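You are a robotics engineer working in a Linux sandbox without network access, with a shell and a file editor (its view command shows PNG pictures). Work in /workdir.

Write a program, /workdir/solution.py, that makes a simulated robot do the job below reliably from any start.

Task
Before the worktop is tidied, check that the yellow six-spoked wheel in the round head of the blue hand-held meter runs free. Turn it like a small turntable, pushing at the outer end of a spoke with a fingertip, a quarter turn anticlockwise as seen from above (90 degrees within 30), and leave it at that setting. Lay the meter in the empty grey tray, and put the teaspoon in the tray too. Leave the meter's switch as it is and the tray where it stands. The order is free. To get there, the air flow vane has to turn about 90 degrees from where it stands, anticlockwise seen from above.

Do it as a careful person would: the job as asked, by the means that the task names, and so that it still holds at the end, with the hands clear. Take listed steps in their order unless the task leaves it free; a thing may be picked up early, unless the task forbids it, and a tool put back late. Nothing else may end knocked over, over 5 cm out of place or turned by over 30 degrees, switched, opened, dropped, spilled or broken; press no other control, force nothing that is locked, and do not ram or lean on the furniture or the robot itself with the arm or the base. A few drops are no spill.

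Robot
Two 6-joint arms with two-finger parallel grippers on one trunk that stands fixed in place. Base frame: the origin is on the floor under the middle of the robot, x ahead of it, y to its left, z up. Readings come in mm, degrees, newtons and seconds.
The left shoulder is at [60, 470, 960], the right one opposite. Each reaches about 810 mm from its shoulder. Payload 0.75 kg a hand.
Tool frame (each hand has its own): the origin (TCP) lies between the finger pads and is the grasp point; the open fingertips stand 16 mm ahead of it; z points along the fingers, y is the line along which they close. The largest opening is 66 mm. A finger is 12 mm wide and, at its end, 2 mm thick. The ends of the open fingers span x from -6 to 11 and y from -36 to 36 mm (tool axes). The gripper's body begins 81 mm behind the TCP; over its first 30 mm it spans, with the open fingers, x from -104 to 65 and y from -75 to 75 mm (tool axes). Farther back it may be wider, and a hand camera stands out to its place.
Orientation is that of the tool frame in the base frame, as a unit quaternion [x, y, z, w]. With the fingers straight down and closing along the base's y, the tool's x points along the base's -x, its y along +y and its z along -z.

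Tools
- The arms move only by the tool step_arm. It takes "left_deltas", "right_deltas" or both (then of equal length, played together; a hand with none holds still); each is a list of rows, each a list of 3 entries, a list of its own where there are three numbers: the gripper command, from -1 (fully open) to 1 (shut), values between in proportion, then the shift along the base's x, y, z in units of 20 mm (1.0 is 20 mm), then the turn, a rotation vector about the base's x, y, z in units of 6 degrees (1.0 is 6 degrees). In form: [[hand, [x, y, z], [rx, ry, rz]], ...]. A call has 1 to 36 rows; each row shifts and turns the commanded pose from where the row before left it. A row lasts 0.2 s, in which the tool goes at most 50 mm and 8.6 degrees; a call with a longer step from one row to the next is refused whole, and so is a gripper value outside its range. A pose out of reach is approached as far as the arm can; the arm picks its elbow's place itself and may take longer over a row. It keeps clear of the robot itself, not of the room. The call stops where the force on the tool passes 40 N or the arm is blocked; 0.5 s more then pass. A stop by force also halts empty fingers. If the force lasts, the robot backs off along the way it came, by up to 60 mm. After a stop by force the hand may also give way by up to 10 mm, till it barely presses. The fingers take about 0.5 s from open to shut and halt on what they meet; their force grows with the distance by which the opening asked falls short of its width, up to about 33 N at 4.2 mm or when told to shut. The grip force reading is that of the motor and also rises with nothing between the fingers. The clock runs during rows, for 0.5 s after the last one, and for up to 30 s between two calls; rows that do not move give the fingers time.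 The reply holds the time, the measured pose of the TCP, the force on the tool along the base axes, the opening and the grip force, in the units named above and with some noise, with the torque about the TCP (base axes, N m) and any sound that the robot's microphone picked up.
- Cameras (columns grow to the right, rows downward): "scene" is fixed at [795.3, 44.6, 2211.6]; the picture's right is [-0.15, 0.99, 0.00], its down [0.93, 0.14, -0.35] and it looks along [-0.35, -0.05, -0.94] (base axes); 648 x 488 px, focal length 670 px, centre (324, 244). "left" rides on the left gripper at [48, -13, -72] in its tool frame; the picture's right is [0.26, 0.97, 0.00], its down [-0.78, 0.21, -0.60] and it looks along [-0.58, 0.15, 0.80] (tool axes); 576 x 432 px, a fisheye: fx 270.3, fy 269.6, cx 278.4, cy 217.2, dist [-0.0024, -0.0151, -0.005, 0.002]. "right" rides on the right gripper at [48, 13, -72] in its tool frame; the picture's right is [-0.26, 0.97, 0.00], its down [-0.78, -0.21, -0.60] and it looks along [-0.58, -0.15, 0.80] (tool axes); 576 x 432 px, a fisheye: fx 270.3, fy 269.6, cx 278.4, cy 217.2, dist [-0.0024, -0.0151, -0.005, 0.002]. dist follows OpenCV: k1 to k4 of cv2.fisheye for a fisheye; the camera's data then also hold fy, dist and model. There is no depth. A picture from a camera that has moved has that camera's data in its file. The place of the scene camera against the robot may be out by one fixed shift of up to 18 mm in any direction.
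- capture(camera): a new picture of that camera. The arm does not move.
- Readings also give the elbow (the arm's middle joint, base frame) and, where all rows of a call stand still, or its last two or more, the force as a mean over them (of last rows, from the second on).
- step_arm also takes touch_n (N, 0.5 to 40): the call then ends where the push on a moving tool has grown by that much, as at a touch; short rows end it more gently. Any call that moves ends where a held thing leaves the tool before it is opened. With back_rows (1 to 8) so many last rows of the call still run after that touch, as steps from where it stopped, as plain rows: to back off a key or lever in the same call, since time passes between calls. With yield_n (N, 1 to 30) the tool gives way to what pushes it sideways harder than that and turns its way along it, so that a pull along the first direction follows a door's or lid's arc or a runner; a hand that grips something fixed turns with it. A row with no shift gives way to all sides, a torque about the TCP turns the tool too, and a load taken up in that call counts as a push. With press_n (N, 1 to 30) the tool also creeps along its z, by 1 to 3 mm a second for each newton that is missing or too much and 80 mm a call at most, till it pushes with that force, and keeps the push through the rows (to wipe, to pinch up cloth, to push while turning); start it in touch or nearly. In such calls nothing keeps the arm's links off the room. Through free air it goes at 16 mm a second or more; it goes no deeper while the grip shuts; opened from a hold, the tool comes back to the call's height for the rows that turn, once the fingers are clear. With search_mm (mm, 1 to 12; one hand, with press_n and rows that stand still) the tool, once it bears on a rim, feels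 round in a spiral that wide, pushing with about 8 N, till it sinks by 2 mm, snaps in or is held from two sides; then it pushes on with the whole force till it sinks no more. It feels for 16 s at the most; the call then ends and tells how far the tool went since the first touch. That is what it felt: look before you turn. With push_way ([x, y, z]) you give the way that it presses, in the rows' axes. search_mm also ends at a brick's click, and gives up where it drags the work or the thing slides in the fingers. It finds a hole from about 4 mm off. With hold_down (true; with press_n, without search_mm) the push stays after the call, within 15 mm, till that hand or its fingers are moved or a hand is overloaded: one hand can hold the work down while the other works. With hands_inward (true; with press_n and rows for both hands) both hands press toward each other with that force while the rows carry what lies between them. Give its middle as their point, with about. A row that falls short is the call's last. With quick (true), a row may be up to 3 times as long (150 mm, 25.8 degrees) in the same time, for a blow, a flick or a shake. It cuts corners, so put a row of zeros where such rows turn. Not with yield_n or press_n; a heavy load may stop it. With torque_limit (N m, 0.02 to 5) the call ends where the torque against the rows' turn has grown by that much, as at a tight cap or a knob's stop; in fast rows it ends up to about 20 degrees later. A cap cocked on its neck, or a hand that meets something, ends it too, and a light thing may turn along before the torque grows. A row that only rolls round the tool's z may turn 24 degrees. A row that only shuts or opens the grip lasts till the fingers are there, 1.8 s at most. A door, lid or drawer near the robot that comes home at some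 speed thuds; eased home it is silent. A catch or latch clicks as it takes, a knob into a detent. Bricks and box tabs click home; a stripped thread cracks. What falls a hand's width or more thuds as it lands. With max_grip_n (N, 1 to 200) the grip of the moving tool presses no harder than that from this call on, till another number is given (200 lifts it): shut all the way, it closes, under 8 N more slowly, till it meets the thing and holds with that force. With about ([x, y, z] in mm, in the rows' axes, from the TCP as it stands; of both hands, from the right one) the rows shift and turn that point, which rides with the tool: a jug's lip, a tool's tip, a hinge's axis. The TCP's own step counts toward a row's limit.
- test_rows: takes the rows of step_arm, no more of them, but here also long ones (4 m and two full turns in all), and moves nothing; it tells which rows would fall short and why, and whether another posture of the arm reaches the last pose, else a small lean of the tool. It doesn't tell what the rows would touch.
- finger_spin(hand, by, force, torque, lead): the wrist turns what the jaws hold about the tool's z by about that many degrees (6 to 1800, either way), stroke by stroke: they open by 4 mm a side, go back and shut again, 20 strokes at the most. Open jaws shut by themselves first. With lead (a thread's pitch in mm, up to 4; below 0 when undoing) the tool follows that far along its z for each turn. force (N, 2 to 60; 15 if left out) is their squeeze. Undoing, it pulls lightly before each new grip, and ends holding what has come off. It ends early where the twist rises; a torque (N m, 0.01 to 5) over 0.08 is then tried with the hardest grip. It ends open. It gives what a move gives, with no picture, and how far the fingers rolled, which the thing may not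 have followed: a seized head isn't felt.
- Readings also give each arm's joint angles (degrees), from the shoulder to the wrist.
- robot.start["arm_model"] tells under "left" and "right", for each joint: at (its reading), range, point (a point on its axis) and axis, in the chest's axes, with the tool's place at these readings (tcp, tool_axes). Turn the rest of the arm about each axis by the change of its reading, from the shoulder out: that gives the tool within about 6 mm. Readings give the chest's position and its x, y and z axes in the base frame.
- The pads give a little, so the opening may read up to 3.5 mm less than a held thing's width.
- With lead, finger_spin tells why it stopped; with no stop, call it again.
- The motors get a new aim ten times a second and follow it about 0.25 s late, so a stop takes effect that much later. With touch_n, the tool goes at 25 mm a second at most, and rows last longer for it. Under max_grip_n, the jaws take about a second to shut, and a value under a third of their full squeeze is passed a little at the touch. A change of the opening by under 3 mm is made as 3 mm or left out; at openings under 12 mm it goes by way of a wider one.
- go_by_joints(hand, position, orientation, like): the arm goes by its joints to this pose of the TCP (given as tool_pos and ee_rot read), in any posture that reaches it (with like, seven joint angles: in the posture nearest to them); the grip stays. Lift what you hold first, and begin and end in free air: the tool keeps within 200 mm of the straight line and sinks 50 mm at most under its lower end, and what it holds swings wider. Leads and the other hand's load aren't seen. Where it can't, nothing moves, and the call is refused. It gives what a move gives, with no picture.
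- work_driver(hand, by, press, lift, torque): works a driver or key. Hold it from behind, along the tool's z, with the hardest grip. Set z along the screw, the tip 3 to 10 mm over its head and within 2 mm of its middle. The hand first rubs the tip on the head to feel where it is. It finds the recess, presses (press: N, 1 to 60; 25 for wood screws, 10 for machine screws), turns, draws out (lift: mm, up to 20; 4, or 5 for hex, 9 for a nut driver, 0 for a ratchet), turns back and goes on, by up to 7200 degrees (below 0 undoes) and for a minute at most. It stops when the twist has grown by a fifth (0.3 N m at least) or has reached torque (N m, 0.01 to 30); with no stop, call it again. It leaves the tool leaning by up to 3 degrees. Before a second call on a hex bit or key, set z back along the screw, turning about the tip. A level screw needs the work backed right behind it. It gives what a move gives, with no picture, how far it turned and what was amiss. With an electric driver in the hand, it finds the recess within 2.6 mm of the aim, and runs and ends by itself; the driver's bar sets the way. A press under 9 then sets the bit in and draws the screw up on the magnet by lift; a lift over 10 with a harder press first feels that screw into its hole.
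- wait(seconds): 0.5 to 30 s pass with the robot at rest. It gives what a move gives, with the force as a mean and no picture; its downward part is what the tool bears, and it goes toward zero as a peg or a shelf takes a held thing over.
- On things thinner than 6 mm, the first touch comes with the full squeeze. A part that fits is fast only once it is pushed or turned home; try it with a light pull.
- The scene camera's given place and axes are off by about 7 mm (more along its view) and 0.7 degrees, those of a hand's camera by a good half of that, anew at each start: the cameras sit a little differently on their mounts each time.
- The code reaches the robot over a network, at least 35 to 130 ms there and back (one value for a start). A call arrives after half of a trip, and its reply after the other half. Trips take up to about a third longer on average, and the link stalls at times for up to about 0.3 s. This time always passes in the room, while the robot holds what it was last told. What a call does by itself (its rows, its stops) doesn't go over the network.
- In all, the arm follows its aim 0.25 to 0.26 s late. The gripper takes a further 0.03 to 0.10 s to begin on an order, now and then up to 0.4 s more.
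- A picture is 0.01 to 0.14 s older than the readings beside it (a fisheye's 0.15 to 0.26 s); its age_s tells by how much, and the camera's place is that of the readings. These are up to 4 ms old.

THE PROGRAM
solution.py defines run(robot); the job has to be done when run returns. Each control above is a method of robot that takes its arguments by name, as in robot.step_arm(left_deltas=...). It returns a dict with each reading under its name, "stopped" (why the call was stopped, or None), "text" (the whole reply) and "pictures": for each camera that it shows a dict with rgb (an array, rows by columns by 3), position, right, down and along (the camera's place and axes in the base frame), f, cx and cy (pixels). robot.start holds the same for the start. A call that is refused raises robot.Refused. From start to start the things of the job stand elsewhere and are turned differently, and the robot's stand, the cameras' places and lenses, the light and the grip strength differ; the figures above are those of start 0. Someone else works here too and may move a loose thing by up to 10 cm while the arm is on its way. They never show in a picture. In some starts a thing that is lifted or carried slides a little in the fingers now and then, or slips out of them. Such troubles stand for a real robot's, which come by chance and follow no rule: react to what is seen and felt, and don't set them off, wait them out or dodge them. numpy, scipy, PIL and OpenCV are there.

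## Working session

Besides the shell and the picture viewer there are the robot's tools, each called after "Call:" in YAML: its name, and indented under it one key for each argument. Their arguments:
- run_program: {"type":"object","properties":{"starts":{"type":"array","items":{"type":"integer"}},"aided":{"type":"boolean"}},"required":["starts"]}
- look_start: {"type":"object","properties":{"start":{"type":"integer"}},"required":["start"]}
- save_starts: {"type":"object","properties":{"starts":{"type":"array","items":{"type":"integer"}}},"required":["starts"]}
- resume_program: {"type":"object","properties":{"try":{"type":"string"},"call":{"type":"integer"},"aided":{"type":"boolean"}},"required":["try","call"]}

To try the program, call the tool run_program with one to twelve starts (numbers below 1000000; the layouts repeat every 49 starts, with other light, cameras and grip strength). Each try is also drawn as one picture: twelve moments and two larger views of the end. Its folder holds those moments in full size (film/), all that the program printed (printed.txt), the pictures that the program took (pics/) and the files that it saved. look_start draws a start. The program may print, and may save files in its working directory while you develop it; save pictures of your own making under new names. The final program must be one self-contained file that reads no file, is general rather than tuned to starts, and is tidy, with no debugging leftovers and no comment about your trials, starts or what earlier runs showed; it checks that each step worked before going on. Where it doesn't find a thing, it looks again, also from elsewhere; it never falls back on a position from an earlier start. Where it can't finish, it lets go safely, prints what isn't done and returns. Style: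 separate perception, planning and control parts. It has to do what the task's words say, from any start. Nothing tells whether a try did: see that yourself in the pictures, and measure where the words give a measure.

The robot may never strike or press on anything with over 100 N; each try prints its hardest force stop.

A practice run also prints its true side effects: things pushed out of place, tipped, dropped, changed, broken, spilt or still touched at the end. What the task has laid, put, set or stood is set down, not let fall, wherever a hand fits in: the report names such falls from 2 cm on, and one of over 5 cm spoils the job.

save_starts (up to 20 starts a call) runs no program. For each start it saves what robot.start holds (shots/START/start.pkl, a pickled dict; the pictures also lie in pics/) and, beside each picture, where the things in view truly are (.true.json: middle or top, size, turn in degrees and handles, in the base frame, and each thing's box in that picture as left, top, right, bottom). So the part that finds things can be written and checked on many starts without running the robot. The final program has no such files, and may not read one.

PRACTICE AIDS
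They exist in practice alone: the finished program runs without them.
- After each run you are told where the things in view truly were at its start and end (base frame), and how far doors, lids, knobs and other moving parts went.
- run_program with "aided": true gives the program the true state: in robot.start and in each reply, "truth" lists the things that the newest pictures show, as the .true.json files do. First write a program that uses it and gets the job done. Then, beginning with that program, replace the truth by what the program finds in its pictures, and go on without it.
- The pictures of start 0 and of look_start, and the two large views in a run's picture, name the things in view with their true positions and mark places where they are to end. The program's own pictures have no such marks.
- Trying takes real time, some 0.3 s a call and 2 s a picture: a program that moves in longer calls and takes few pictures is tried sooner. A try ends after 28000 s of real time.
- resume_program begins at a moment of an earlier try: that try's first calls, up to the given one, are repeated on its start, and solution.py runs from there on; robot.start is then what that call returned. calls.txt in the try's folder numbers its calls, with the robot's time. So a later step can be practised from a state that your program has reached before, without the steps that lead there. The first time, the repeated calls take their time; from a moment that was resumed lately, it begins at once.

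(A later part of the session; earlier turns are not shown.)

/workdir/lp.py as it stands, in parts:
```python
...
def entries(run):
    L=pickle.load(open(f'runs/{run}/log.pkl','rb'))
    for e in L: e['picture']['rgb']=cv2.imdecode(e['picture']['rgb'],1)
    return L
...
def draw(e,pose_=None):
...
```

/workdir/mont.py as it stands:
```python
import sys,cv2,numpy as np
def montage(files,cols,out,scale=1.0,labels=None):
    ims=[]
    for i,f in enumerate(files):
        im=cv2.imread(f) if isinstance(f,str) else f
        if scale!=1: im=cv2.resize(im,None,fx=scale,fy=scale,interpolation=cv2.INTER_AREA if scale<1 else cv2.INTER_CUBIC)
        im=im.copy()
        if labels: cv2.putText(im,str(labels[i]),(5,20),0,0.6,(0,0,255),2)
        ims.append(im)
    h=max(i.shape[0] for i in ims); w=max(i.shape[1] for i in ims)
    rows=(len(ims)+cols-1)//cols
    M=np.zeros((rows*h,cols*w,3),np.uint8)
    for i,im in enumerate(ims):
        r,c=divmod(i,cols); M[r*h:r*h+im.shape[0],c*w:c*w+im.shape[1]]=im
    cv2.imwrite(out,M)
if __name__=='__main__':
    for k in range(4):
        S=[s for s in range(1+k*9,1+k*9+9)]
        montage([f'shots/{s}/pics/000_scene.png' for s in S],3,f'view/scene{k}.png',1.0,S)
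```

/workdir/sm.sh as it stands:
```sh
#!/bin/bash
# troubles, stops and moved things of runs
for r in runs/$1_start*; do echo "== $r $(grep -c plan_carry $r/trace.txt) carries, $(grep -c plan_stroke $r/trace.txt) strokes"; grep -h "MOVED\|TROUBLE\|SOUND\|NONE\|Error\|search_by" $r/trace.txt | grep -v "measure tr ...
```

Call:
run_program:
  starts: [4,5,9,10,11,14,15,16,18,19]
  aided: true

```text
start 4: the program ran to its end; ended at 271 s after 179 calls; force stops 0; side effects: none; picture: runs/018_start4/film.png
truly, at the start (base frame, mm): air flow vane middle [393.0, 203.0, 925.0], turned to -0.0 degrees (shut 0.0, open 360.0); air flow meter middle [453.0, 195.0, 929.0], turned 83.0 degrees; door kit tray top [394.0, 51.0, 918.0], turned 1.0 degrees; teaspoon middle [497.0, -191.0, 922.0], turned 126.0 degrees; door kit tray middle [394.0, 51.0, 935.0], turned 1.0 degrees; air flow meter switch middle [513.0, 188.0, 956.0], turned to -0.0 degrees (shut 0.0, open 50.0); second wood screw middle [650.0, 160.0, 973.0], slid to -0.0 (shut 0.0, open 20.0); first wood screw middle [650.0, 260.0, 973.0], slid to -0.0 (shut 0.0, open 20.0); fixing rail middle [650.0, 160.0, 938.0], turned -90.0 degrees; oak knob middle [605.0, 360.0, 929.0], turned -90.0 degrees; third wood screw middle [650.0, 60.0, 953.0], slid to 20.5 (shut 0.0, open 20.0); first panel cam middle [635.0, -170.0, 933.0], turned to 0.0 degrees (shut 0.0, open 180.0)
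truly, at the end (base frame, mm): air flow vane middle [335.0, 70.0, 929.0], turned to 88.8 degrees (shut 0.0, open 360.0); air flow meter middle [396.0, 72.0, 933.0], turned 91.0 degrees; door kit tray top [394.0, 51.0, 918.0], turned 1.0 degrees; teaspoon middle [371.0, 1.0, 926.0], turned -179.0 degrees; moisture meter switch middle [647.0, -525.0, 956.0], turned to -0.0 degrees (shut 0.0, open 50.0)
truly, parts that move: air flow vane turns from 0 (shut) to 360 (open) degrees: -0 at the start, -0 to 88.8 on the way, 88.8 at the end; air flow meter switch turns from 0 (shut) to 50 (open) degrees: -0 at the start, -0 to -0 on the way, -0 at the end; second wood screw slides from 0 (shut) to 20 (open) mm: -0 at the start, -0 to -0 on the way, -0 at the end; first wood screw slides from 0 (shut) to 20 (open) mm: -0 at the start, -0 to -0 on the way, -0 at the end; third wood screw slides from 0 (shut) to 20 (open) mm: 20.5 at the start, 20.5 to 20.5 on the way, 20.5 at the end; first panel cam turns from 0 (shut) to 180 (open) degrees: 0 at the start, 0 to 0 on the way, 0 at the end; moisture meter switch turns from 0 (shut) to 50 (open) degrees: -0 at the start, -0 to -0 on the way, -0 at the end; driver battery release key turns from 0 (shut) to 14 (open) degrees: -0 at the start, -0 to -0 on the way, -0 at the end
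Trouble: the teaspoon was lost from sight.
t 271 calls 179 wheel 86.5

start 5: the program ran to its end; ended at 241 s after 156 calls; force stops 0; side effects: none; picture: runs/018_start5/film.png
truly, at the start (base frame, mm): air flow vane middle [366.0, 236.0, 925.0], turned to -0.0 degrees (shut 0.0, open 360.0); air flow meter middle [388.0, 179.0, 929.0], turned 21.0 degrees; door kit tray top [390.0, -51.0, 918.0], turned 93.0 degrees; teaspoon middle [465.0, -245.0, 922.0], turned 15.0 degrees; air flow meter switch middle [410.0, 123.0, 956.0], turned to -0.0 degrees (shut 0.0, open 50.0); door kit tray middle [390.0, -51.0, 935.0], turned 93.0 degrees; second wood screw middle [650.0, 110.0, 973.0], slid to -0.0 (shut 0.0, open 20.0); first panel cam middle [635.0, -220.0, 933.0], turned to 0.0 degrees (shut 0.0, open 180.0); third wood screw middle [650.0, 10.0, 953.0], slid to 20.5 (shut 0.0, open 20.0); first wood screw middle [650.0, 210.0, 973.0], slid to -0.0 (shut 0.0, open 20.0); fixing rail middle [650.0, 110.0, 938.0], turned -90.0 degrees; oak knob middle [605.0, 310.0, 929.0], turned -90.0 degrees
truly, at the end (base frame, mm): air flow vane middle [409.0, 10.0, 929.0], turned to 89.3 degrees (shut 0.0, open 360.0); air flow meter middle [412.0, -51.0, 933.0], turned 3.0 degrees; door kit tray top [390.0, -51.0, 918.0], turned 93.0 degrees; teaspoon middle [366.0, -53.0, 926.0], turned -84.0 degrees; moisture meter switch middle [647.0, -576.0, 956.0], turned to -0.0 degrees (shut 0.0, open 50.0)
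truly, parts that move: air flow vane turns from 0 (shut) to 360 (open) degrees: -0 at the start, -2.6 to 89.3 on the way, 89.3 at the end; air flow meter switch turns from 0 (shut) to 50 (open) degrees: -0 at the start, -0 to -0 on the way, -0 at the end; second wood screw slides from 0 (shut) to 20 (open) mm: -0 at the start, -0 to -0 on the way, -0 at the end; first panel cam turns from 0 (shut) to 180 (open) degrees: 0 at the start, 0 to 0 on the way, 0 at the end; third wood screw slides from 0 (shut) to 20 (open) mm: 20.5 at the start, 20.5 to 20.5 on the way, 20.5 at the end; first wood screw slides from 0 (shut) to 20 (open) mm: -0 at the start, -0 to -0 on the way, -0 at the end; driver battery release key turns from 0 (shut) to 14 (open) degrees: -0 at the start, -0 to -0 on the way, -0 at the end; moisture meter switch turns from 0 (shut) to 50 (open) degrees: -0 at the start, -0 to -0 on the way, -0 at the end
Trouble: the teaspoon was lost from sight.
t 241 calls 156 wheel 88.8

start 9: the program ran to its end; ended at 302 s after 202 calls; force stops 0; side effects: none; picture: runs/018_start9/film.png
truly, at the start (base frame, mm): air flow vane middle [503.0, 220.0, 925.0], turned to -0.0 degrees (shut 0.0, open 360.0); air flow meter middle [444.0, 236.0, 929.0], turned -105.0 degrees; door kit tray top [426.0, -13.0, 918.0], turned 61.0 degrees; teaspoon middle [509.0, -241.0, 922.0], turned 65.0 degrees; door kit tray middle [426.0, -13.0, 935.0], turned 61.0 degrees; screw carton middle [650.0, 700.0, 942.0], turned -82.0 degrees; cabinet leg middle [630.0, 580.0, 955.0], turned -90.0 degrees; air flow meter switch middle [386.0, 252.0, 956.0], turned to -0.0 degrees (shut 0.0, open 50.0); second wood screw middle [650.0, 60.0, 973.0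], slid to -0.0 (shut 0.0, open 20.0); first panel cam middle [635.0, -270.0, 933.0], turned to 0.0 degrees (shut 0.0, open 180.0); fixing rail middle [650.0, 60.0, 938.0], turned -90.0 degrees
truly, at the end (base frame, mm): air flow vane middle [383.0, -58.0, 929.0], turned to 105.0 degrees (shut 0.0, open 360.0); air flow meter middle [418.0, -7.0, 933.0], turned 145.0 degrees; door kit tray top [426.0, -13.0, 918.0], turned 61.0 degrees; teaspoon middle [462.0, -38.0, 926.0], turned 50.0 degrees; cabinet leg middle [630.0, 580.0, 955.0], turned -90.0 degrees; moisture meter switch middle [647.0, -625.0, 956.0], turned to -0.0 degrees (shut 0.0, open 50.0)
truly, parts that move: air flow vane turns from 0 (shut) to 360 (open) degrees: -0 at the start, -1.3 to 105 on the way, 105 at the end; air flow meter switch turns from 0 (shut) to 50 (open) degrees: -0 at the start, -0 to -0 on the way, -0 at the end; second wood screw slides from 0 (shut) to 20 (open) mm: -0 at the start, -0 to -0 on the way, -0 at the end; first panel cam turns from 0 (shut) to 180 (open) degrees: 0 at the start, 0 to 0 on the way, 0 at the end; driver battery release key turns from 0 (shut) to 14 (open) degrees: -0 at the start, -0 to -0 on the way, -0 at the end; cordless driver trigger slides from 0 (shut) to 7 (open) mm: -0 at the start, -0 to -0 on the way, -0 at the end; driver chuck turns from 0 (shut) to 360 (open) degrees: -0 at the start, -0 to -0 on the way, -0 at the end; first wood screw slides from 0 (shut) to 20 (open) mm: -0 at the start, -0 to -0 on the way, -0 at the end
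Trouble: the teaspoon was lost from sight.
Trouble: the teaspoon is not where it seemed to be.
t 302 calls 202 wheel 105.3

start 10: the program ran to its end; ended at 209 s after 147 calls; force stops 0; side effects: none; picture: runs/018_start10/film.png
truly, at the start (base frame, mm): air flow vane middle [426.0, 170.0, 925.0], turned to -0.0 degrees (shut 0.0, open 360.0); air flow meter middle [463.0, 219.0, 929.0], turned 143.0 degrees; door kit tray top [427.0, -7.0, 918.0], turned -32.0 degrees; teaspoon middle [466.0, -260.0, 922.0], turned 40.0 degrees; door kit tray middle [427.0, -7.0, 935.0], turned -32.0 degrees; air flow meter switch middle [499.0, 268.0, 956.0], turned to -0.0 degrees (shut 0.0, open 50.0); first panel cam middle [635.0, -170.0, 933.0], turned to 0.0 degrees (shut 0.0, open 180.0); second wood screw middle [650.0, 160.0, 973.0], slid to -0.0 (shut 0.0, open 20.0); third wood screw middle [650.0, 60.0, 953.0], slid to 20.5 (shut 0.0, open 20.0); fixing rail middle [650.0, 160.0, 938.0], turned -90.0 degrees; first wood screw middle [650.0, 260.0, 973.0], slid to -0.0 (shut 0.0, open 20.0); second panel cam middle [635.0, -290.0, 933.0], turned to 0.0 degrees (shut 0.0, open 180.0)
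truly, at the end (base frame, mm): air flow vane middle [499.0, -18.0, 929.0], turned to 83.9 degrees (shut 0.0, open 360.0); air flow meter middle [446.0, 14.0, 933.0], turned -121.0 degrees; door kit tray top [427.0, -7.0, 918.0], turned -32.0 degrees; teaspoon middle [408.0, -29.0, 926.0], turned -23.0 degrees; moisture meter switch middle [647.0, -526.0, 956.0], turned to -0.0 degrees (shut 0.0, open 50.0)
truly, parts that move: air flow vane turns from 0 (shut) to 360 (open) degrees: -0 at the start, -0 to 84.1 on the way, 83.9 at the end; air flow meter switch turns from 0 (shut) to 50 (open) degrees: -0 at the start, -0 to -0 on the way, -0 at the end; first panel cam turns from 0 (shut) to 180 (open) degrees: 0 at the start, 0 to 0 on the way, 0 at the end; second wood screw slides from 0 (shut) to 20 (open) mm: -0 at the start, -0 to -0 on the way, -0 at the end; third wood screw slides from 0 (shut) to 20 (open) mm: 20.5 at the start, 20.5 to 20.5 on the way, 20.5 at the end; first wood screw slides from 0 (shut) to 20 (open) mm: -0 at the start, -0 to -0 on the way, -0 at the end; second panel cam turns from 0 (shut) to 180 (open) degrees: 0 at the start, 0 to 0 on the way, 0 at the end; moisture meter switch turns from 0 (shut) to 50 (open) degrees: -0 at the start, -0 to -0 on the way, -0 at the end
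t 209 calls 147 wheel 84.1

start 11: the program ran to its end; ended at 197 s after 138 calls; force stops 0; side effects: none; picture: runs/018_start11/film.png
truly, at the start (base frame, mm): air flow vane middle [425.0, 170.0, 925.0], turned to -0.0 degrees (shut 0.0, open 360.0); air flow meter middle [486.0, 159.0, 929.0], turned 80.0 degrees; door kit tray top [452.0, -34.0, 918.0], turned 2.0 degrees; teaspoon middle [409.0, -279.0, 922.0], turned -165.0 degrees; door kit tray middle [452.0, -34.0, 935.0], turned 2.0 degrees; air flow meter switch middle [545.0, 149.0, 956.0], turned to -0.0 degrees (shut 0.0, open 50.0); second wood screw middle [650.0, 110.0, 973.0], slid to -0.0 (shut 0.0, open 20.0); first panel cam middle [635.0, -220.0, 933.0], turned to 0.0 degrees (shut 0.0, open 180.0); first wood screw middle [650.0, 210.0, 973.0], slid to -0.0 (shut 0.0, open 20.0); fixing rail middle [650.0, 110.0, 938.0], turned -90.0 degrees; oak knob middle [605.0, 310.0, 929.0], turned -90.0 degrees; third wood screw middle [650.0, 10.0, 953.0], slid to 20.5 (shut 0.0, open 20.0)
truly, at the end (base frame, mm): air flow vane middle [398.0, -20.0, 929.0], turned to 97.1 degrees (shut 0.0, open 360.0); air flow meter middle [459.0, -18.0, 933.0], turned 92.0 degrees; door kit tray top [452.0, -34.0, 918.0], turned 2.0 degrees; teaspoon middle [453.0, -76.0, 926.0], turned -2.0 degrees; moisture meter switch middle [647.0, -576.0, 956.0], turned to -0.0 degrees (shut 0.0, open 50.0)
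truly, parts that move: air flow vane turns from 0 (shut) to 360 (open) degrees: -0 at the start, -0 to 97.1 on the way, 97.1 at the end; air flow meter switch turns from 0 (shut) to 50 (open) degrees: -0 at the start, -0 to -0 on the way, -0 at the end; second wood screw slides from 0 (shut) to 20 (open) mm: -0 at the start, -0 to -0 on the way, -0 at the end; first panel cam turns from 0 (shut) to 180 (open) degrees: 0 at the start, 0 to 0 on the way, 0 at the end; first wood screw slides from 0 (shut) to 20 (open) mm: -0 at the start, -0 to -0 on the way, -0 at the end; third wood screw slides from 0 (shut) to 20 (open) mm: 20.5 at the start, 20.5 to 20.5 on the way, 20.5 at the end; moisture meter switch turns from 0 (shut) to 50 (open) degrees: -0 at the start, -0 to -0 on the way, -0 at the end; driver battery release key turns from 0 (shut) to 14 (open) degrees: -0 at the start, -0 to -0 on the way, -0 at the end
t 197 calls 138 wheel 97.0

start 14: the program ran to its end; ended at 296 s after 195 calls; force stops 0; side effects: none; picture: runs/018_start14/film.png
truly, at the start (base frame, mm): air flow vane middle [401.0, 329.0, 925.0], turned to -0.0 degrees (shut 0.0, open 360.0); air flow meter middle [456.0, 302.0, 929.0], turned 64.0 degrees; door kit tray top [394.0, -30.0, 918.0], turned 7.0 degrees; teaspoon middle [505.0, -259.0, 922.0], turned -129.0 degrees; door kit tray middle [394.0, -30.0, 935.0], turned 7.0 degrees; air flow meter switch middle [510.0, 276.0, 956.0], turned to -0.0 degrees (shut 0.0, open 50.0); second wood screw middle [650.0, 160.0, 973.0], slid to -0.0 (shut 0.0, open 20.0); first wood screw middle [650.0, 260.0, 973.0], slid to -0.0 (shut 0.0, open 20.0); fixing rail middle [650.0, 160.0, 938.0], turned -90.0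 degrees; oak knob middle [605.0, 360.0, 929.0], turned -90.0 degrees; first panel cam middle [635.0, -170.0, 933.0], turned to 0.0 degrees (shut 0.0, open 180.0)
truly, at the end (base frame, mm): air flow vane middle [452.0, -6.0, 929.0], turned to 92.0 degrees (shut 0.0, open 360.0); air flow meter middle [391.0, -13.0, 933.0], turned -83.0 degrees; door kit tray top [394.0, -30.0, 918.0], turned 7.0 degrees; teaspoon middle [401.0, -71.0, 926.0], turned 6.0 degrees; moisture meter switch middle [647.0, -526.0, 956.0], turned to -0.0 degrees (shut 0.0, open 50.0); cabinet leg middle [630.0, 680.0, 955.0], turned -90.0 degrees
truly, parts that move: air flow vane turns from 0 (shut) to 360 (open) degrees: -0 at the start, -0 to 92 on the way, 92 at the end; air flow meter switch turns from 0 (shut) to 50 (open) degrees: -0 at the start, -0 to -0 on the way, -0 at the end; second wood screw slides from 0 (shut) to 20 (open) mm: -0 at the start, -0 to -0 on the way, -0 at the end; first wood screw slides from 0 (shut) to 20 (open) mm: -0 at the start, -0 to -0 on the way, -0 at the end; first panel cam turns from 0 (shut) to 180 (open) degrees: 0 at the start, 0 to 0 on the way, 0 at the end; moisture meter switch turns from 0 (shut) to 50 (open) degrees: -0 at the start, -0 to -0 on the way, -0 at the end; driver battery release key turns from 0 (shut) to 14 (open) degrees: -0 at the start, -0 to -0 on the way, -0 at the end; cordless driver trigger slides from 0 (shut) to 7 (open) mm: -0 at the start, -0 to -0 on the way, -0 at the end
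Trouble: stopped in row 7 (left hand): the held thing left the tool; the commanded pose is now the measured one.
Trouble: stopped in row 7 (left hand): the held thing left the tool; the commanded pose is now the measured one.
t 296 calls 195 wheel 91.8

start 15: the program ran to its end; ended at 214 s after 144 calls; force stops 0; side effects: none; picture: runs/018_start15/film.png
truly, at the start (base frame, mm): air flow vane middle [401.0, 229.0, 925.0], turned to -0.0 degrees (shut 0.0, open 360.0); air flow meter middle [402.0, 290.0, 929.0], turned 178.0 degrees; door kit tray top [373.0, -52.0, 918.0], turned 0.0 degrees; teaspoon middle [479.0, -276.0, 922.0], turned 124.0 degrees; door kit tray middle [373.0, -52.0, 935.0], turned 0.0 degrees; air flow meter switch middle [404.0, 350.0, 956.0], turned to -0.0 degrees (shut 0.0, open 50.0); first wood screw middle [600.0, 210.0, 973.0], slid to -0.0 (shut 0.0, open 20.0); second wood screw middle [600.0, 110.0, 973.0], slid to -0.0 (shut 0.0, open 20.0); oak knob middle [555.0, 310.0, 929.0], turned -90.0 degrees; fixing rail middle [600.0, 110.0, 938.0], turned -90.0 degrees; first panel cam middle [585.0, -220.0, 933.0], turned to 0.0 degrees (shut 0.0, open 180.0); driver battery release key middle [611.0, 413.0, 951.0], turned to -0.0 degrees (shut 0.0, open 14.0); first standing dowel middle [660.0, -160.0, 946.0], slid to 0.0 (shut 0.0, open 11.0); cross screwdriver middle [700.0, 90.0, 929.0], turned -87.0 degrees; drawer side panel middle [620.0, -280.0, 924.0], turned -90.0 degrees; battery pack middle [608.0, 471.0, 951.0], turned -85.0 degrees
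truly, at the end (base frame, mm): air flow vane middle [433.0, -38.0, 929.0], turned to 96.9 degrees (shut 0.0, open 360.0); air flow meter middle [372.0, -37.0, 933.0], turned -91.0 degrees; door kit tray top [373.0, -52.0, 918.0], turned 0.0 degrees; teaspoon middle [371.0, -91.0, 926.0], turned 179.0 degrees; moisture meter switch middle [597.0, -576.0, 956.0], turned to -0.0 degrees (shut 0.0, open 50.0); moisture meter middle [637.0, -581.0, 929.0], turned -98.0 degrees; oak knob middle [555.0, 310.0, 929.0], turned -90.0 degrees
truly, parts that move: air flow vane turns from 0 (shut) to 360 (open) degrees: -0 at the start, -0.2 to 96.9 on the way, 96.9 at the end; air flow meter switch turns from 0 (shut) to 50 (open) degrees: -0 at the start, -0 to -0 on the way, -0 at the end; first wood screw slides from 0 (shut) to 20 (open) mm: -0 at the start, -0 to -0 on the way, -0 at the end; second wood screw slides from 0 (shut) to 20 (open) mm: -0 at the start, -0 to -0 on the way, -0 at the end; first panel cam turns from 0 (shut) to 180 (open) degrees: 0 at the start, 0 to 0 on the way, 0 at the end; driver battery release key turns from 0 (shut) to 14 (open) degrees: -0 at the start, -0 to -0 on the way, -0 at the end; first standing dowel slides from 0 (shut) to 11 (open) mm: 0 at the start, 0 to 0 on the way, 0 at the end; moisture meter switch turns from 0 (shut) to 50 (open) degrees: -0 at the start, -0 to -0 on the way, -0 at the end
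t 214 calls 144 wheel 97.4

start 16: the program ran to its end; ended at 309 s after 207 calls; force stops 0; side effects: none; picture: runs/018_start16/film.png
truly, at the start (base frame, mm): air flow vane middle [319.0, 181.0, 925.0], turned to -0.0 degrees (shut 0.0, open 360.0); air flow meter middle [378.0, 198.0, 929.0], turned 106.0 degrees; door kit tray top [369.0, 6.0, 918.0], turned -157.0 degrees; teaspoon middle [430.0, -287.0, 922.0], turned -63.0 degrees; air flow meter switch middle [436.0, 214.0, 956.0], turned to -0.0 degrees (shut 0.0, open 50.0); door kit tray middle [369.0, 6.0, 935.0], turned -157.0 degrees; first wood screw middle [600.0, 210.0, 973.0], slid to -0.0 (shut 0.0, open 20.0); second wood screw middle [600.0, 110.0, 973.0], slid to -0.0 (shut 0.0, open 20.0); oak knob middle [555.0, 310.0, 929.0], turned -90.0 degrees; fixing rail middle [600.0, 110.0, 938.0], turned -90.0 degrees; third wood screw middle [600.0, 10.0, 953.0], slid to 20.5 (shut 0.0, open 20.0); first panel cam middle [585.0, -220.0, 933.0], turned to 0.0 degrees (shut 0.0, open 180.0); driver battery release key middle [611.0, 413.0, 951.0], turned to -0.0 degrees (shut 0.0, open 14.0); first standing dowel middle [660.0, -160.0, 946.0], slid to 0.0 (shut 0.0, open 11.0); cross screwdriver middle [700.0, 90.0, 929.0], turned -87.0 degrees; drawer side panel middle [620.0, -280.0, 924.0], turned -90.0 degrees
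truly, at the end (base frame, mm): air flow vane middle [419.0, 49.0, 929.0], turned to 87.3 degrees (shut 0.0, open 360.0); air flow meter middle [363.0, 25.0, 933.0], turned -67.0 degrees; door kit tray top [370.0, 6.0, 918.0], turned -157.0 degrees; teaspoon middle [386.0, -30.0, 926.0], turned -153.0 degrees; moisture meter switch middle [597.0, -576.0, 956.0], turned to -0.0 degrees (shut 0.0, open 50.0); battery pack middle [608.0, 471.0, 951.0], turned -85.0 degrees; driver battery release key middle [611.0, 413.0, 951.0], turned to -0.0 degrees (shut 0.0, open 14.0); moisture meter middle [637.0, -581.0, 929.0], turned -98.0 degrees; oak knob middle [555.0, 310.0, 929.0], turned -90.0 degrees
truly, parts that move: air flow vane turns from 0 (shut) to 360 (open) degrees: -0 at the start, -0 to 87.3 on the way, 87.3 at the end; air flow meter switch turns from 0 (shut) to 50 (open) degrees: -0 at the start, -0 to -0 on the way, -0 at the end; first wood screw slides from 0 (shut) to 20 (open) mm: -0 at the start, -0 to -0 on the way, -0 at the end; second wood screw slides from 0 (shut) to 20 (open) mm: -0 at the start, -0 to -0 on the way, -0 at the end; third wood screw slides from 0 (shut) to 20 (open) mm: 20.5 at the start, 20.5 to 20.5 on the way, 20.5 at the end; first panel cam turns from 0 (shut) to 180 (open) degrees: 0 at the start, 0 to 0 on the way, 0 at the end; driver battery release key turns from 0 (shut) to 14 (open) degrees: -0 at the start, -0 to -0 on the way, -0 at the end; first standing dowel slides from 0 (shut) to 11 (open) mm: 0 at the start, 0 to 0 on the way, 0 at the end
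Trouble: the meter is not where it seemed to be.
Trouble: the meter is not where it seemed to be.
Trouble: the meter is not where it seemed to be.
Trouble: the meter is not where it seemed to be.
Trouble: the meter is not where it seemed to be.
Trouble: the teaspoon was lost from sight.
t 308 calls 207 wheel 87.3

start 18: the program ran to its end; ended at 191 s after 142 calls; force stops 0; side effects: none; picture: runs/018_start18/film.png
truly, at the start (base frame, mm): air flow vane middle [451.0, 212.0, 925.0], turned to -0.0 degrees (shut 0.0, open 360.0); air flow meter middle [397.0, 241.0, 929.0], turned -119.0 degrees; door kit tray top [400.0, -11.0, 918.0], turned -177.0 degrees; teaspoon middle [317.0, -200.0, 922.0], turned 50.0 degrees; air flow meter switch middle [345.0, 270.0, 956.0], turned to -0.0 degrees (shut 0.0, open 50.0); door kit tray middle [400.0, -11.0, 935.0], turned -177.0 degrees; first wood screw middle [600.0, 210.0, 973.0], slid to -0.0 (shut 0.0, open 20.0); second wood screw middle [600.0, 110.0, 973.0], slid to -0.0 (shut 0.0, open 20.0); oak knob middle [555.0, 310.0, 929.0], turned -90.0 degrees; fixing rail middle [600.0, 110.0, 938.0], turned -90.0 degrees; first panel cam middle [585.0, -220.0, 933.0], turned to 0.0 degrees (shut 0.0, open 180.0); first standing dowel middle [660.0, -160.0, 946.0], slid to 0.0 (shut 0.0, open 11.0); driver battery release key middle [611.0, 414.0, 951.0], turned to -0.0 degrees (shut 0.0, open 14.0); drawer side panel middle [620.0, -280.0, 924.0], turned -90.0 degrees; cross screwdriver middle [700.0, 90.0, 929.0], turned -87.0 degrees
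truly, at the end (base frame, mm): air flow vane middle [462.0, 7.0, 929.0], turned to 96.9 degrees (shut 0.0, open 360.0); air flow meter middle [401.0, 3.0, 933.0], turned -86.0 degrees; door kit tray top [400.0, -11.0, 918.0], turned -177.0 degrees; teaspoon middle [399.0, -55.0, 926.0], turned 5.0 degrees; moisture meter switch middle [597.0, -575.0, 956.0], turned to -0.0 degrees (shut 0.0, open 50.0); moisture meter middle [638.0, -581.0, 929.0], turned -98.0 degrees; oak knob middle [555.0, 310.0, 929.0], turned -90.0 degrees
truly, parts that move: air flow vane turns from 0 (shut) to 360 (open) degrees: -0 at the start, -1.2 to 96.9 on the way, 96.9 at the end; air flow meter switch turns from 0 (shut) to 50 (open) degrees: -0 at the start, -0 to -0 on the way, -0 at the end; first wood screw slides from 0 (shut) to 20 (open) mm: -0 at the start, -0 to -0 on the way, -0 at the end; second wood screw slides from 0 (shut) to 20 (open) mm: -0 at the start, -0 to -0 on the way, -0 at the end; first panel cam turns from 0 (shut) to 180 (open) degrees: 0 at the start, 0 to 0 on the way, 0 at the end; first standing dowel slides from 0 (shut) to 11 (open) mm: 0 at the start, 0 to 0 on the way, 0 at the end; driver battery release key turns from 0 (shut) to 14 (open) degrees: -0 at the start, -0 to -0 on the way, -0 at the end; cordless driver trigger slides from 0 (shut) to 7 (open) mm: -0 at the start, -0 to -0 on the way, -0 at the end
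t 191 calls 142 wheel 97.4

start 19: the program ran to its end; ended at 207 s after 145 calls; force stops 0; side effects: none; picture: runs/018_start19/film.png
truly, at the start (base frame, mm): air flow vane middle [384.0, 104.0, 925.0], turned to -0.0 degrees (shut 0.0, open 360.0); air flow meter middle [444.0, 97.0, 929.0], turned 83.0 degrees; door kit tray top [385.0, -60.0, 918.0], turned 180.0 degrees; teaspoon middle [336.0, -202.0, 922.0], turned 17.0 degrees; door kit tray middle [385.0, -60.0, 935.0], turned 180.0 degrees; air flow meter switch middle [504.0, 90.0, 956.0], turned to -0.0 degrees (shut 0.0, open 50.0); second wood screw middle [600.0, 60.0, 973.0], slid to -0.0 (shut 0.0, open 20.0); first wood screw middle [600.0, 160.0, 973.0], slid to -0.0 (shut 0.0, open 20.0); fixing rail middle [600.0, 60.0, 938.0], turned -90.0 degrees; oak knob middle [555.0, 260.0, 929.0], turned -90.0 degrees; first standing dowel middle [660.0, -210.0, 946.0], slid to 0.0 (shut 0.0, open 11.0)
truly, at the end (base frame, mm): air flow vane middle [326.0, -44.0, 929.0], turned to 89.2 degrees (shut 0.0, open 360.0); air flow meter middle [387.0, -44.0, 933.0], turned 90.0 degrees; door kit tray top [385.0, -60.0, 918.0], turned 180.0 degrees; teaspoon middle [387.0, -101.0, 926.0], turned 180.0 degrees; moisture meter switch middle [597.0, -626.0, 956.0], turned to -0.0 degrees (shut 0.0, open 50.0); moisture meter middle [637.0, -631.0, 929.0], turned -98.0 degrees
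truly, parts that move: air flow vane turns from 0 (shut) to 360 (open) degrees: -0 at the start, -0 to 89.2 on the way, 89.2 at the end; air flow meter switch turns from 0 (shut) to 50 (open) degrees: -0 at the start, -0 to -0 on the way, -0 at the end; second wood screw slides from 0 (shut) to 20 (open) mm: -0 at the start, -0 to -0 on the way, -0 at the end; first wood screw slides from 0 (shut) to 20 (open) mm: -0 at the start, -0 to -0 on the way, -0 at the end; first standing dowel slides from 0 (shut) to 11 (open) mm: 0 at the start, 0 to 0 on the way, 0 at the end; driver battery release key turns from 0 (shut) to 14 (open) degrees: -0 at the start, -0 to -0 on the way, -0 at the end; cordless driver trigger slides from 0 (shut) to 7 (open) mm: -0 at the start, -0 to -0 on the way, -0 at the end; driver chuck turns from 0 (shut) to 360 (open) degrees: -0 at the start, -0 to -0 on the way, -0 at the end
t 207 calls 145 wheel 89.3
```

```bash
cd /workdir && ./sm.sh 018 120 22
```

```text
== runs/018_start10 2 carries, 1 strokes
== runs/018_start11 2 carries, 1 strokes
154.6 #109 MOVED teaspoon [ 2. -7. 1.]
== runs/018_start14 4 carries, 1 strokes
 98.4 #64 TROUBLE stopped in row 7 (left hand): the held thing left the tool; the commanded pose is now the measured one
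137.6 #86 TROUBLE stopped in row 7 (left hand): the held thing left the tool; the commanded pose is now the measured one
== runs/018_start15 2 carries, 1 strokes
== runs/018_start16 3 carries, 2 strokes
 12.1 #6 measure meter 30 0.1 [1 0 7 1] 0.09 NONE TRUE [378. 198. 929.] -164 t0 w-0.0
 14.8 #8 measure meter 30 0.14 [ 3 11 5 0] 0.18 NONE TRUE [378. 198. 929.] -164 t0 w-0.0
 18.4 #10 search teaspoon 0.34 NONE TRUE [ 430. -287. 922.] -63 t0
 24.1 #13 measure meter 30 0.09 [3 0 7 0] 0.10 NONE TRUE [378. 198. 929.] -164 t0 w-0.0
 26.7 #15 measure meter 30 0.14 [ 3 3 11 0] 0.16 NONE TRUE [378. 198. 929.] -164 t0 w-0.0
 30.4 #17 search teaspoon 0.31 NONE TRUE [ 430. -287. 922.] -63 t0
 36.0 #20 measure meter 30 0.07 [4 1 1 0] 0.11 NONE TRUE [378. 198. 929.] -164 t0 w-0.0
 38.5 #22 measure meter 30 0.19 [ 2 7 10 4] 0.14 NONE TRUE [378. 198. 929.] -164 t0 w-0.0
 47.7 #27 measure meter 30 0.07 [5 0 1 0] 0.07 NONE TRUE [378. 198. 929.] -164 t0 w-0.0
 50.2 #29 measure meter 30 0.19 [2 7 7 0] 0.11 NONE TRUE [378. 198. 929.] -164 t0 w-0.0
 53.8 #31 search teaspoon 0.29 NONE TRUE [ 430. -287. 922.] -63 t0
 59.3 #34 measure meter 30 0.07 [3 3 7 0] 0.13 NONE TRUE [378. 198. 929.] -164 t0 w-0.0
 61.7 #36 measure meter 30 0.19 [0 7 8 9] 0.14 NONE TRUE [378. 198. 929.] -164 t0 w-0.0
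 65.4 #38 search teaspoon 0.31 NONE TRUE [ 430. -287. 922.] -63 t0
242.7 #159 MOVED teaspoon [-60. 7. 0.]
242.7 #160 measure teaspoon 6 0.03 NONE TRUE [ 370. -280. 922.] -64 t18
242.7 #160 TROUBLE the teaspoon was lost from sight
== runs/018_start18 2 carries, 1 strokes
== runs/018_start19 2 carries, 1 strokes
102.6 #71 measure meter 4 [37 8 26 31] 0.53 NONE TRUE [447. 97. 978.] 175 t3 w89.2
== runs/018_start4 3 carries, 2 strokes
195.0 #128 MOVED teaspoon [ 0. 75. 0.]
195.0 #129 measure teaspoon 6 0 NONE TRUE [ 497. -116. 922.] 124 t0
195.0 #129 TROUBLE the teaspoon was lost from sight
== runs/018_start5 3 carries, 1 strokes
165.1 #104 MOVED teaspoon [-72. 45. 0.]
165.1 #105 measure teaspoon 6 0.02 NONE TRUE [ 393. -200. 922.] 9 t18
165.1 #105 TROUBLE the teaspoon was lost from sight
== runs/018_start9 3 carries, 1 strokes
 5.4 #3 search teaspoon 0.24 NONE TRUE [ 509. -241. 922.] 65 t0
 15.3 #8 search teaspoon 0.26 NONE TRUE [ 509. -241. 922.] 65 t0
 69.3 #56 search teaspoon 0.26 NONE TRUE [ 509. -241. 922.] 65 t0
142.0 #104 search teaspoon 0.27 NONE TRUE [ 509. -241. 922.] 65 t0
142.0 #104 search_by_hand teaspoon
148.1 #107 search teaspoon 0.12 NONE TRUE [ 509. -241. 922.] 65 t0
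157.6 #111 search teaspoon 0.3 NONE TRUE [ 509. -241. 922.] 65 t0
187.9 #126 MOVED teaspoon [-63. 39. 0.]
187.9 #127 measure teaspoon 6 0.01 NONE TRUE [ 446. -202. 922.] 63 t13
187.9 #127 TROUBLE the teaspoon was lost from sight
194.0 #130 search teaspoon 0.26 NONE TRUE [ 446. -202. 922.] 63 t13
199.2 #133 measure teaspoon 30 0.05 NONE TRUE [ 446. -202. 922.] 63 t13
199.2 #133 search teaspoon 0.2 NONE TRUE [ 446. -202. 922.] 63 t13
200.9 #135 measure teaspoon 30 0.08 NONE TRUE [ 446. -202. 922.] 63 t13
200.9 #135 search teaspoon 0.18 NONE TRUE [ 446. -202. 922.] 63 t13
200.9 #135 TROUBLE the teaspoon is not where it seemed to be
204.6 #137 search teaspoon 0.27 NONE TRUE [ 446. -202. 922.] 63 t13
204.6 #137 search_by_hand teaspoon
210.4 #140 search teaspoon 0.1 NONE TRUE [ 446. -202. 922.] 63 t13
219.9 #144 search teaspoon 0.15 NONE TRUE [ 446. -202. 922.] 63 t13
229.3 #148 search teaspoon 0.19 NONE TRUE [ 446. -202. 922.] 63 t13
232.3 #150 search teaspoon 0.32 NONE TRUE [ 446. -202. 922.] 63 t13
```

```bash
cd /workdir && head -12 runs/018_start16/trace.txt | cut -c1-140; sed -n '/ 65.4 /,+14p' runs/018_start16/trace.txt | cut -c1-140; ls runs/018_start16/pics | head -5; ls runs/018_start9/pics | grep scene; python - <<'E'
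from lp import *
L=entries('018_start16');ims=[]
for e in L:
    if e['n'] in(6,8) and e['shape']=='meter':ims.append(draw(e))
s=[e for e in L if e['shape']=='findteaspoon'][0];ims.append(cv2.resize(s['picture']['rgb'][...,::-1],(576,432)))
L=entries('018_start9')
F=[e for e in L if e['shape']=='findteaspoon'];print([(e['n'],e['pose'] is not None) for e in F])
ims.append(cv2.resize(F[0]['picture']['rgb'][...,::-1],(576,432)))
for n in (150,152,153):
    ims+=[e['picture']['rgb'][...,::-1].copy() for e in F if e['n']==n][:1]
montage(ims,3,'view/m.png',0.9,list('abcdefgh')[:len(ims)])
E
```

```text
  0.0 #0 survey
  6.4 #3  search meter 0.24 [ 654.4 -533.9  915. ] y-168 t0.0 TRUE [378. 198. 929.] -164 t0 w-0.0
  6.4 #3  search teaspoon 0.4 [ 415.4 -268.2  915. ] y-62 t0.0 TRUE [ 430. -287.  922.] -63 t0
  6.4 #3  search tray 0.86 [353.4  25.  915. ] y23 t0.0 TRUE [369.   6. 935.] -157 t0
 12.1 #6  measure meter 30 0.1 [1 0 7 1] 0.09 NONE TRUE [378. 198. 929.] -164 t0 w-0.0
 12.1 #6  search meter 0.25 [ 640.3 -660.4  915. ] y96 t0.0 TRUE [378. 198. 929.] -164 t0 w-0.0
 14.8 #8  measure meter 30 0.14 [ 3 11  5  0] 0.18 NONE TRUE [378. 198. 929.] -164 t0 w-0.0
 14.8 #8  search meter 0.28 [ 694.4 -580.6  915. ] y171 t0.0 TRUE [378. 198. 929.] -164 t0 w-0.0
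 14.8 #8 survey
 18.4 #10  search meter 0.24 [ 654.5 -534.3  915. ] y-168 t0.0 TRUE [378. 198. 929.] -164 t0 w-0.0
 18.4 #10  search teaspoon 0.34 NONE TRUE [ 430. -287.  922.] -63 t0
 18.4 #10  search tray 0.89 [352.9  25.1 915. ] y23 t0.0 TRUE [369.   6. 935.] -157 t0
 65.4 #38  search meter 0.28 [363.1 215.8 915. ] y-165 t0.0 TRUE [378. 198. 929.] -164 t0 w-0.0
 65.4 #38  search teaspoon 0.31 NONE TRUE [ 430. -287.  922.] -63 t0
 65.4 #38  search tray 0.89 [352.7  25.3 915. ] y23 t0.0 TRUE [369.   6. 935.] -157 t0
 65.4 #38 stow meter
 70.4 #40  measure meter 30 0.8 [40 78 45 24] 0.98 [378.9 205.7 912.2] y-164 t2.0 spoke 30.1 TRUE [378. 198. 929.] -164 t0 w-0.0
 70.4 #40 plan_carry left 0.83 hold [-4. -0. 23.] y180 p-0 place [343.3  47.3 918. ] y23 t0.0 rel [ 0. 24.  3.] y0 t0.0
 70.4 #40 check_tray left
 78.6 #42  measure tray 30 0.49 [ 6 47 10 24] 0.91 [375.3  10.8 913.5] y23 t2.3 TRUE [369.   6. 935.] -157 t0
 78.6 #42 pick left meter 
 83.4 #44  measure meter 30 0.24 [40 70 45 29] 0.99 [383.1 197.  913.8] y-164 t1.9 spoke 29.8 TRUE [378. 198. 929.] -164 t0 w-0.0
 87.5 #47  measure meter 6 [40 63 41 28] 1.00 [380.8 200.6 914.9] y-164 t0.2 spoke 29.8 TRUE [378. 198. 929.] -164 t0 w-0.0
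 95.1 #53   lower False [35.3 25.2 20.2 14.7 10.   5.5 -0.3]
 97.1 #55  measure meter 4 [37 50 37 28] 1.00 [380.8 200.5 915.3] y-164 t0.2 spoke 29.9 TRUE [379. 197. 929.] -164 t0 w-0.0
 97.1 #55 check_hold gap 54.4 hold [-3.6 -0.2 20.9] y180 p-0.0 thing [380.8 200.5 915.3] y-164 t0.2 slack 145
 97.1 #55 carry_to left 
000_left.json
000_left.png
000_right.json
000_right.png
000_scene.json
000_scene.json
000_scene.png
004_scene.json
004_scene.png
010_scene.json
010_scene.png
067_scene.json
067_scene.png
125_scene.json
125_scene.png
156_scene.json
156_scene.png
164_scene.json
164_scene.png
235_scene.json
235_scene.png
[(3, False), (8, False), (56, False), (104, False), (107, False), (111, False), (115, True), (130, False), (133, False), (135, False), (137, False), (140, False), (144, False), (148, False), (150, False), (154, True)]
```

View /workdir/view/m.png

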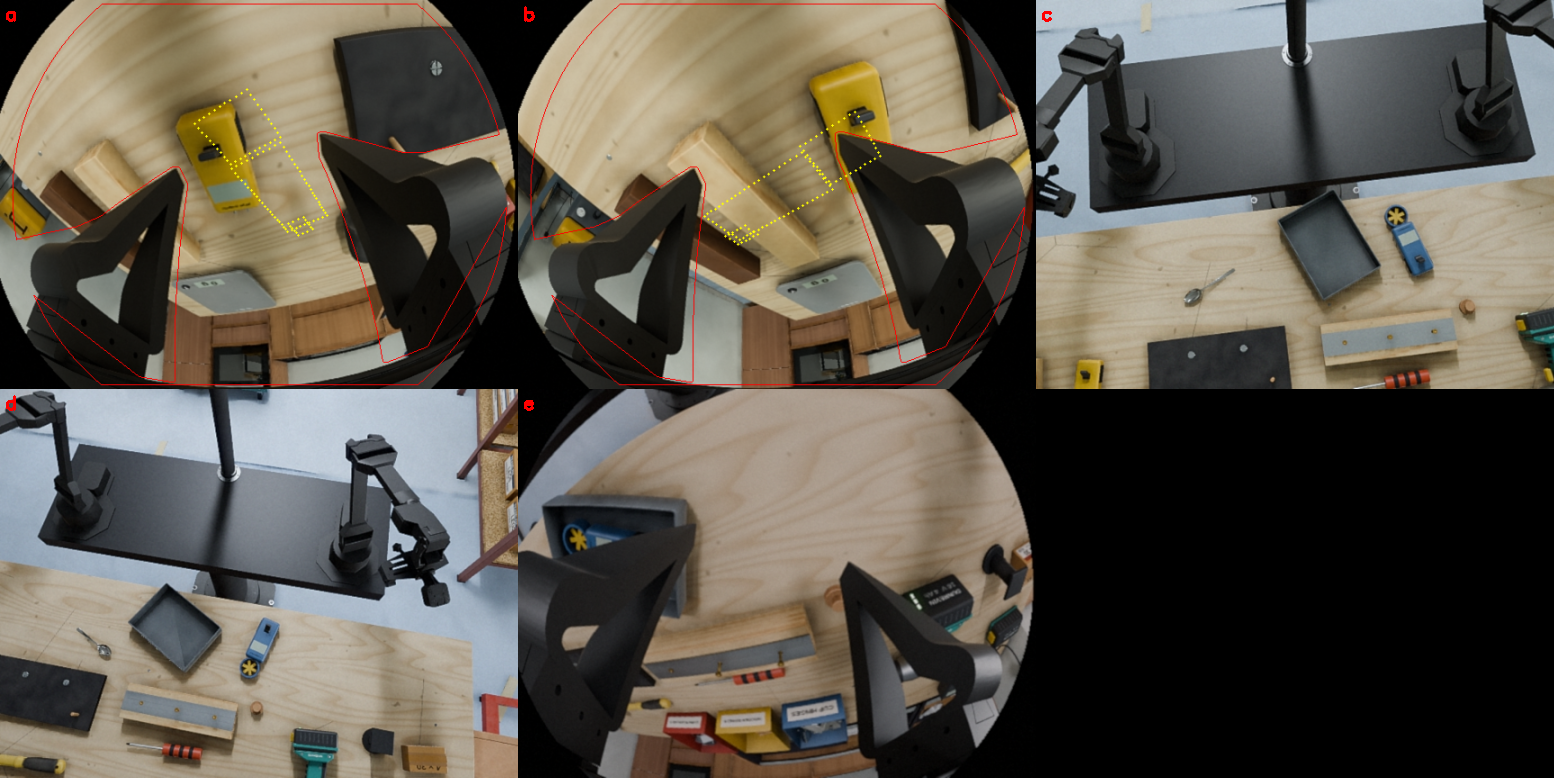

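```bash
cd /workdir && sed -n 1,30p p1.py; cat runs/018_start16/pics/004_scene.json | head -c 600; ls runs/018_start16/pics | sed -n 6,14p; ls shots/3 shots/3/pics
```

```text
import pickle,json,time,sys
from core import *
from multiprocessing import Pool
np.set_printoptions(precision=1,suppress=True,linewidth=170)
def truth(s):
    T={}
    for c in ['scene','left','right']:
        for t in json.load(open(f'shots/{s}/pics/000_{c}.true.json'))['things']:
            if 'top' not in t:T.setdefault(t['name'],t)
    return T
def poses(T):
    f=lambda n,d:flat_pose(*T[n]['centre'][:2],T[n]['yaw']+d)
    return {'meter':f('air flow meter',90),'tray':f('door kit tray',0),'spoon':f('teaspoon',0)}
def one(a):
    tag,pic,T=a;P=poses(T);v=View(pic);o=str(tag);t0=time.time()
    for n,pat,sp,per in (('meter',meter_pattern(v),5,360),('tray',tray_pattern(v),10,180),('spoon',spoon_pattern(v,np.array([420,0,915]),True),5,360)):
        sp=grid(np.arange(*WORK_X,sp),np.arange(*WORK_Y,sp),[915]);F,sc=pat.search(sp);_,sc2=pat.search(sp,[F]+[F@pose(d) for d in grid((-80,-40,0,40,80),(-50,-25,0,25,50),[0])])
        o+=' | %s %.2f (%.2f) %s %.0f'%(n[0],sc,sc2,(F[:3,3]-P[n][:3,3]).round().astype(int),wrap(yaw_of(F)-yaw_of(P[n]),per))
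    return o+' %.1fs'%(time.time()-t0)
if __name__=='__main__':
    A=[]
    for s in [1,7,14,17,25,32]:
        e=pickle.load(open(f'runs/009_start{s}/log.pkl','rb'))[0];A.append(('p%d'%s,e[1],e[6]))
    for s in range(38): A.append((s,pickle.load(open(f'shots/{s}/start.pkl','rb'))['pictures']['scene'],truth(s)))
    for r in Pool().map(one,A):print(r)
{"position": [576.7, -80.6, 2203.8], "right": [0.121, 0.9926, 0.0], "down": [0.9554, -0.1165, -0.2715], "along": [-0.2695, 0.0329, -0.9624], "f": 670.4, "cx": 324.0, "cy": 244.0, "age_s": 0.041}000_scene.png
004_scene.json
004_scene.png
008_right.json
008_right.png
010_right.json
010_right.png
013_scene.json
013_scene.png
shots/3:
pics
start.pkl

shots/3/pics:
000_left.json
000_left.png
000_left.true.json
000_right.json
000_right.png
000_right.true.json
000_scene.json
000_scene.png
000_scene.true.json
```

Call:
save_starts:
  starts: [49,50,51,52,53,54,55,56,57,58,59,60,61,62,63,64,65,66,67,68]

```text
shots/49: start.pkl, pics/000_scene.true.json, pics/000_right.true.json, pics/000_left.true.json
shots/50: start.pkl, pics/000_scene.true.json, pics/000_right.true.json, pics/000_left.true.json
shots/51: start.pkl, pics/000_scene.true.json, pics/000_right.true.json, pics/000_left.true.json
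shots/52: start.pkl, pics/000_scene.true.json, pics/000_right.true.json, pics/000_left.true.json
shots/53: start.pkl, pics/000_scene.true.json, pics/000_right.true.json, pics/000_left.true.json
shots/54: start.pkl, pics/000_scene.true.json, pics/000_right.true.json, pics/000_left.true.json
shots/55: start.pkl, pics/000_scene.true.json, pics/000_right.true.json, pics/000_left.true.json
shots/56: start.pkl, pics/000_scene.true.json, pics/000_right.true.json, pics/000_left.true.json
shots/57: start.pkl, pics/000_scene.true.json, pics/000_right.true.json, pics/000_left.true.json
shots/58: start.pkl, pics/000_scene.true.json, pics/000_right.true.json, pics/000_left.true.json
shots/59: start.pkl, pics/000_scene.true.json, pics/000_right.true.json, pics/000_left.true.json
shots/60: start.pkl, pics/000_scene.true.json, pics/000_right.true.json, pics/000_left.true.json
shots/61: start.pkl, pics/000_scene.true.json, pics/000_right.true.json, pics/000_left.true.json
shots/62: start.pkl, pics/000_scene.true.json, pics/000_right.true.json, pics/000_left.true.json
shots/63: start.pkl, pics/000_scene.true.json, pics/000_right.true.json, pics/000_left.true.json
shots/64: start.pkl, pics/000_scene.true.json, pics/000_right.true.json, pics/000_left.true.json
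shots/65: start.pkl, pics/000_scene.true.json, pics/000_right.true.json, pics/000_left.true.json
shots/66: start.pkl, pics/000_scene.true.json, pics/000_right.true.json, pics/000_left.true.json
shots/67: start.pkl, pics/000_scene.true.json, pics/000_right.true.json, pics/000_left.true.json
shots/68: start.pkl, pics/000_scene.true.json, pics/000_right.true.json, pics/000_left.true.json
```

Call:
save_starts:
  starts: [69,70,71,72,73,74,75,76,77,78,79,80,81,82,83,84,85,86,98,99]

```text
shots/69: start.pkl, pics/000_scene.true.json, pics/000_right.true.json, pics/000_left.true.json
shots/70: start.pkl, pics/000_scene.true.json, pics/000_right.true.json, pics/000_left.true.json
shots/71: start.pkl, pics/000_scene.true.json, pics/000_right.true.json, pics/000_left.true.json
shots/72: start.pkl, pics/000_scene.true.json, pics/000_right.true.json, pics/000_left.true.json
shots/73: start.pkl, pics/000_scene.true.json, pics/000_right.true.json, pics/000_left.true.json
shots/74: start.pkl, pics/000_scene.true.json, pics/000_right.true.json, pics/000_left.true.json
shots/75: start.pkl, pics/000_scene.true.json, pics/000_right.true.json, pics/000_left.true.json
shots/76: start.pkl, pics/000_scene.true.json, pics/000_right.true.json, pics/000_left.true.json
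shots/77: start.pkl, pics/000_scene.true.json, pics/000_right.true.json, pics/000_left.true.json
shots/78: start.pkl, pics/000_scene.true.json, pics/000_right.true.json, pics/000_left.true.json
shots/79: start.pkl, pics/000_scene.true.json, pics/000_right.true.json, pics/000_left.true.json
shots/80: start.pkl, pics/000_scene.true.json, pics/000_right.true.json, pics/000_left.true.json
shots/81: start.pkl, pics/000_scene.true.json, pics/000_right.true.json, pics/000_left.true.json
shots/82: start.pkl, pics/000_scene.true.json, pics/000_right.true.json, pics/000_left.true.json
shots/83: start.pkl, pics/000_scene.true.json, pics/000_right.true.json, pics/000_left.true.json
shots/84: start.pkl, pics/000_scene.true.json, pics/000_right.true.json, pics/000_left.true.json
shots/85: start.pkl, pics/000_scene.true.json, pics/000_right.true.json, pics/000_left.true.json
shots/86: start.pkl, pics/000_scene.true.json, pics/000_right.true.json, pics/000_left.true.json
shots/98: start.pkl, pics/000_scene.true.json, pics/000_right.true.json, pics/000_left.true.json
shots/99: start.pkl, pics/000_scene.true.json, pics/000_right.true.json, pics/000_left.true.json
```

Call:
save_starts:
  starts: [100,101,102,103,104,105,106,107,108,109,110,111,112,113,114,115,116,117,118,119]

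```text
shots/100: start.pkl, pics/000_scene.true.json, pics/000_right.true.json, pics/000_left.true.json
shots/101: start.pkl, pics/000_scene.true.json, pics/000_right.true.json, pics/000_left.true.json
shots/102: start.pkl, pics/000_scene.true.json, pics/000_right.true.json, pics/000_left.true.json
shots/103: start.pkl, pics/000_scene.true.json, pics/000_right.true.json, pics/000_left.true.json
shots/104: start.pkl, pics/000_scene.true.json, pics/000_right.true.json, pics/000_left.true.json
shots/105: start.pkl, pics/000_scene.true.json, pics/000_right.true.json, pics/000_left.true.json
shots/106: start.pkl, pics/000_scene.true.json, pics/000_right.true.json, pics/000_left.true.json
shots/107: start.pkl, pics/000_scene.true.json, pics/000_right.true.json, pics/000_left.true.json
shots/108: start.pkl, pics/000_scene.true.json, pics/000_right.true.json, pics/000_left.true.json
shots/109: start.pkl, pics/000_scene.true.json, pics/000_right.true.json, pics/000_left.true.json
shots/110: start.pkl, pics/000_scene.true.json, pics/000_right.true.json, pics/000_left.true.json
shots/111: start.pkl, pics/000_scene.true.json, pics/000_right.true.json, pics/000_left.true.json
shots/112: start.pkl, pics/000_scene.true.json, pics/000_right.true.json, pics/000_left.true.json
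shots/113: start.pkl, pics/000_scene.true.json, pics/000_right.true.json, pics/000_left.true.json
shots/114: start.pkl, pics/000_scene.true.json, pics/000_right.true.json, pics/000_left.true.json
shots/115: start.pkl, pics/000_scene.true.json, pics/000_right.true.json, pics/000_left.true.json
shots/116: start.pkl, pics/000_scene.true.json, pics/000_right.true.json, pics/000_left.true.json
shots/117: start.pkl, pics/000_scene.true.json, pics/000_right.true.json, pics/000_left.true.json
shots/118: start.pkl, pics/000_scene.true.json, pics/000_right.true.json, pics/000_left.true.json
shots/119: start.pkl, pics/000_scene.true.json, pics/000_right.true.json, pics/000_left.true.json
```

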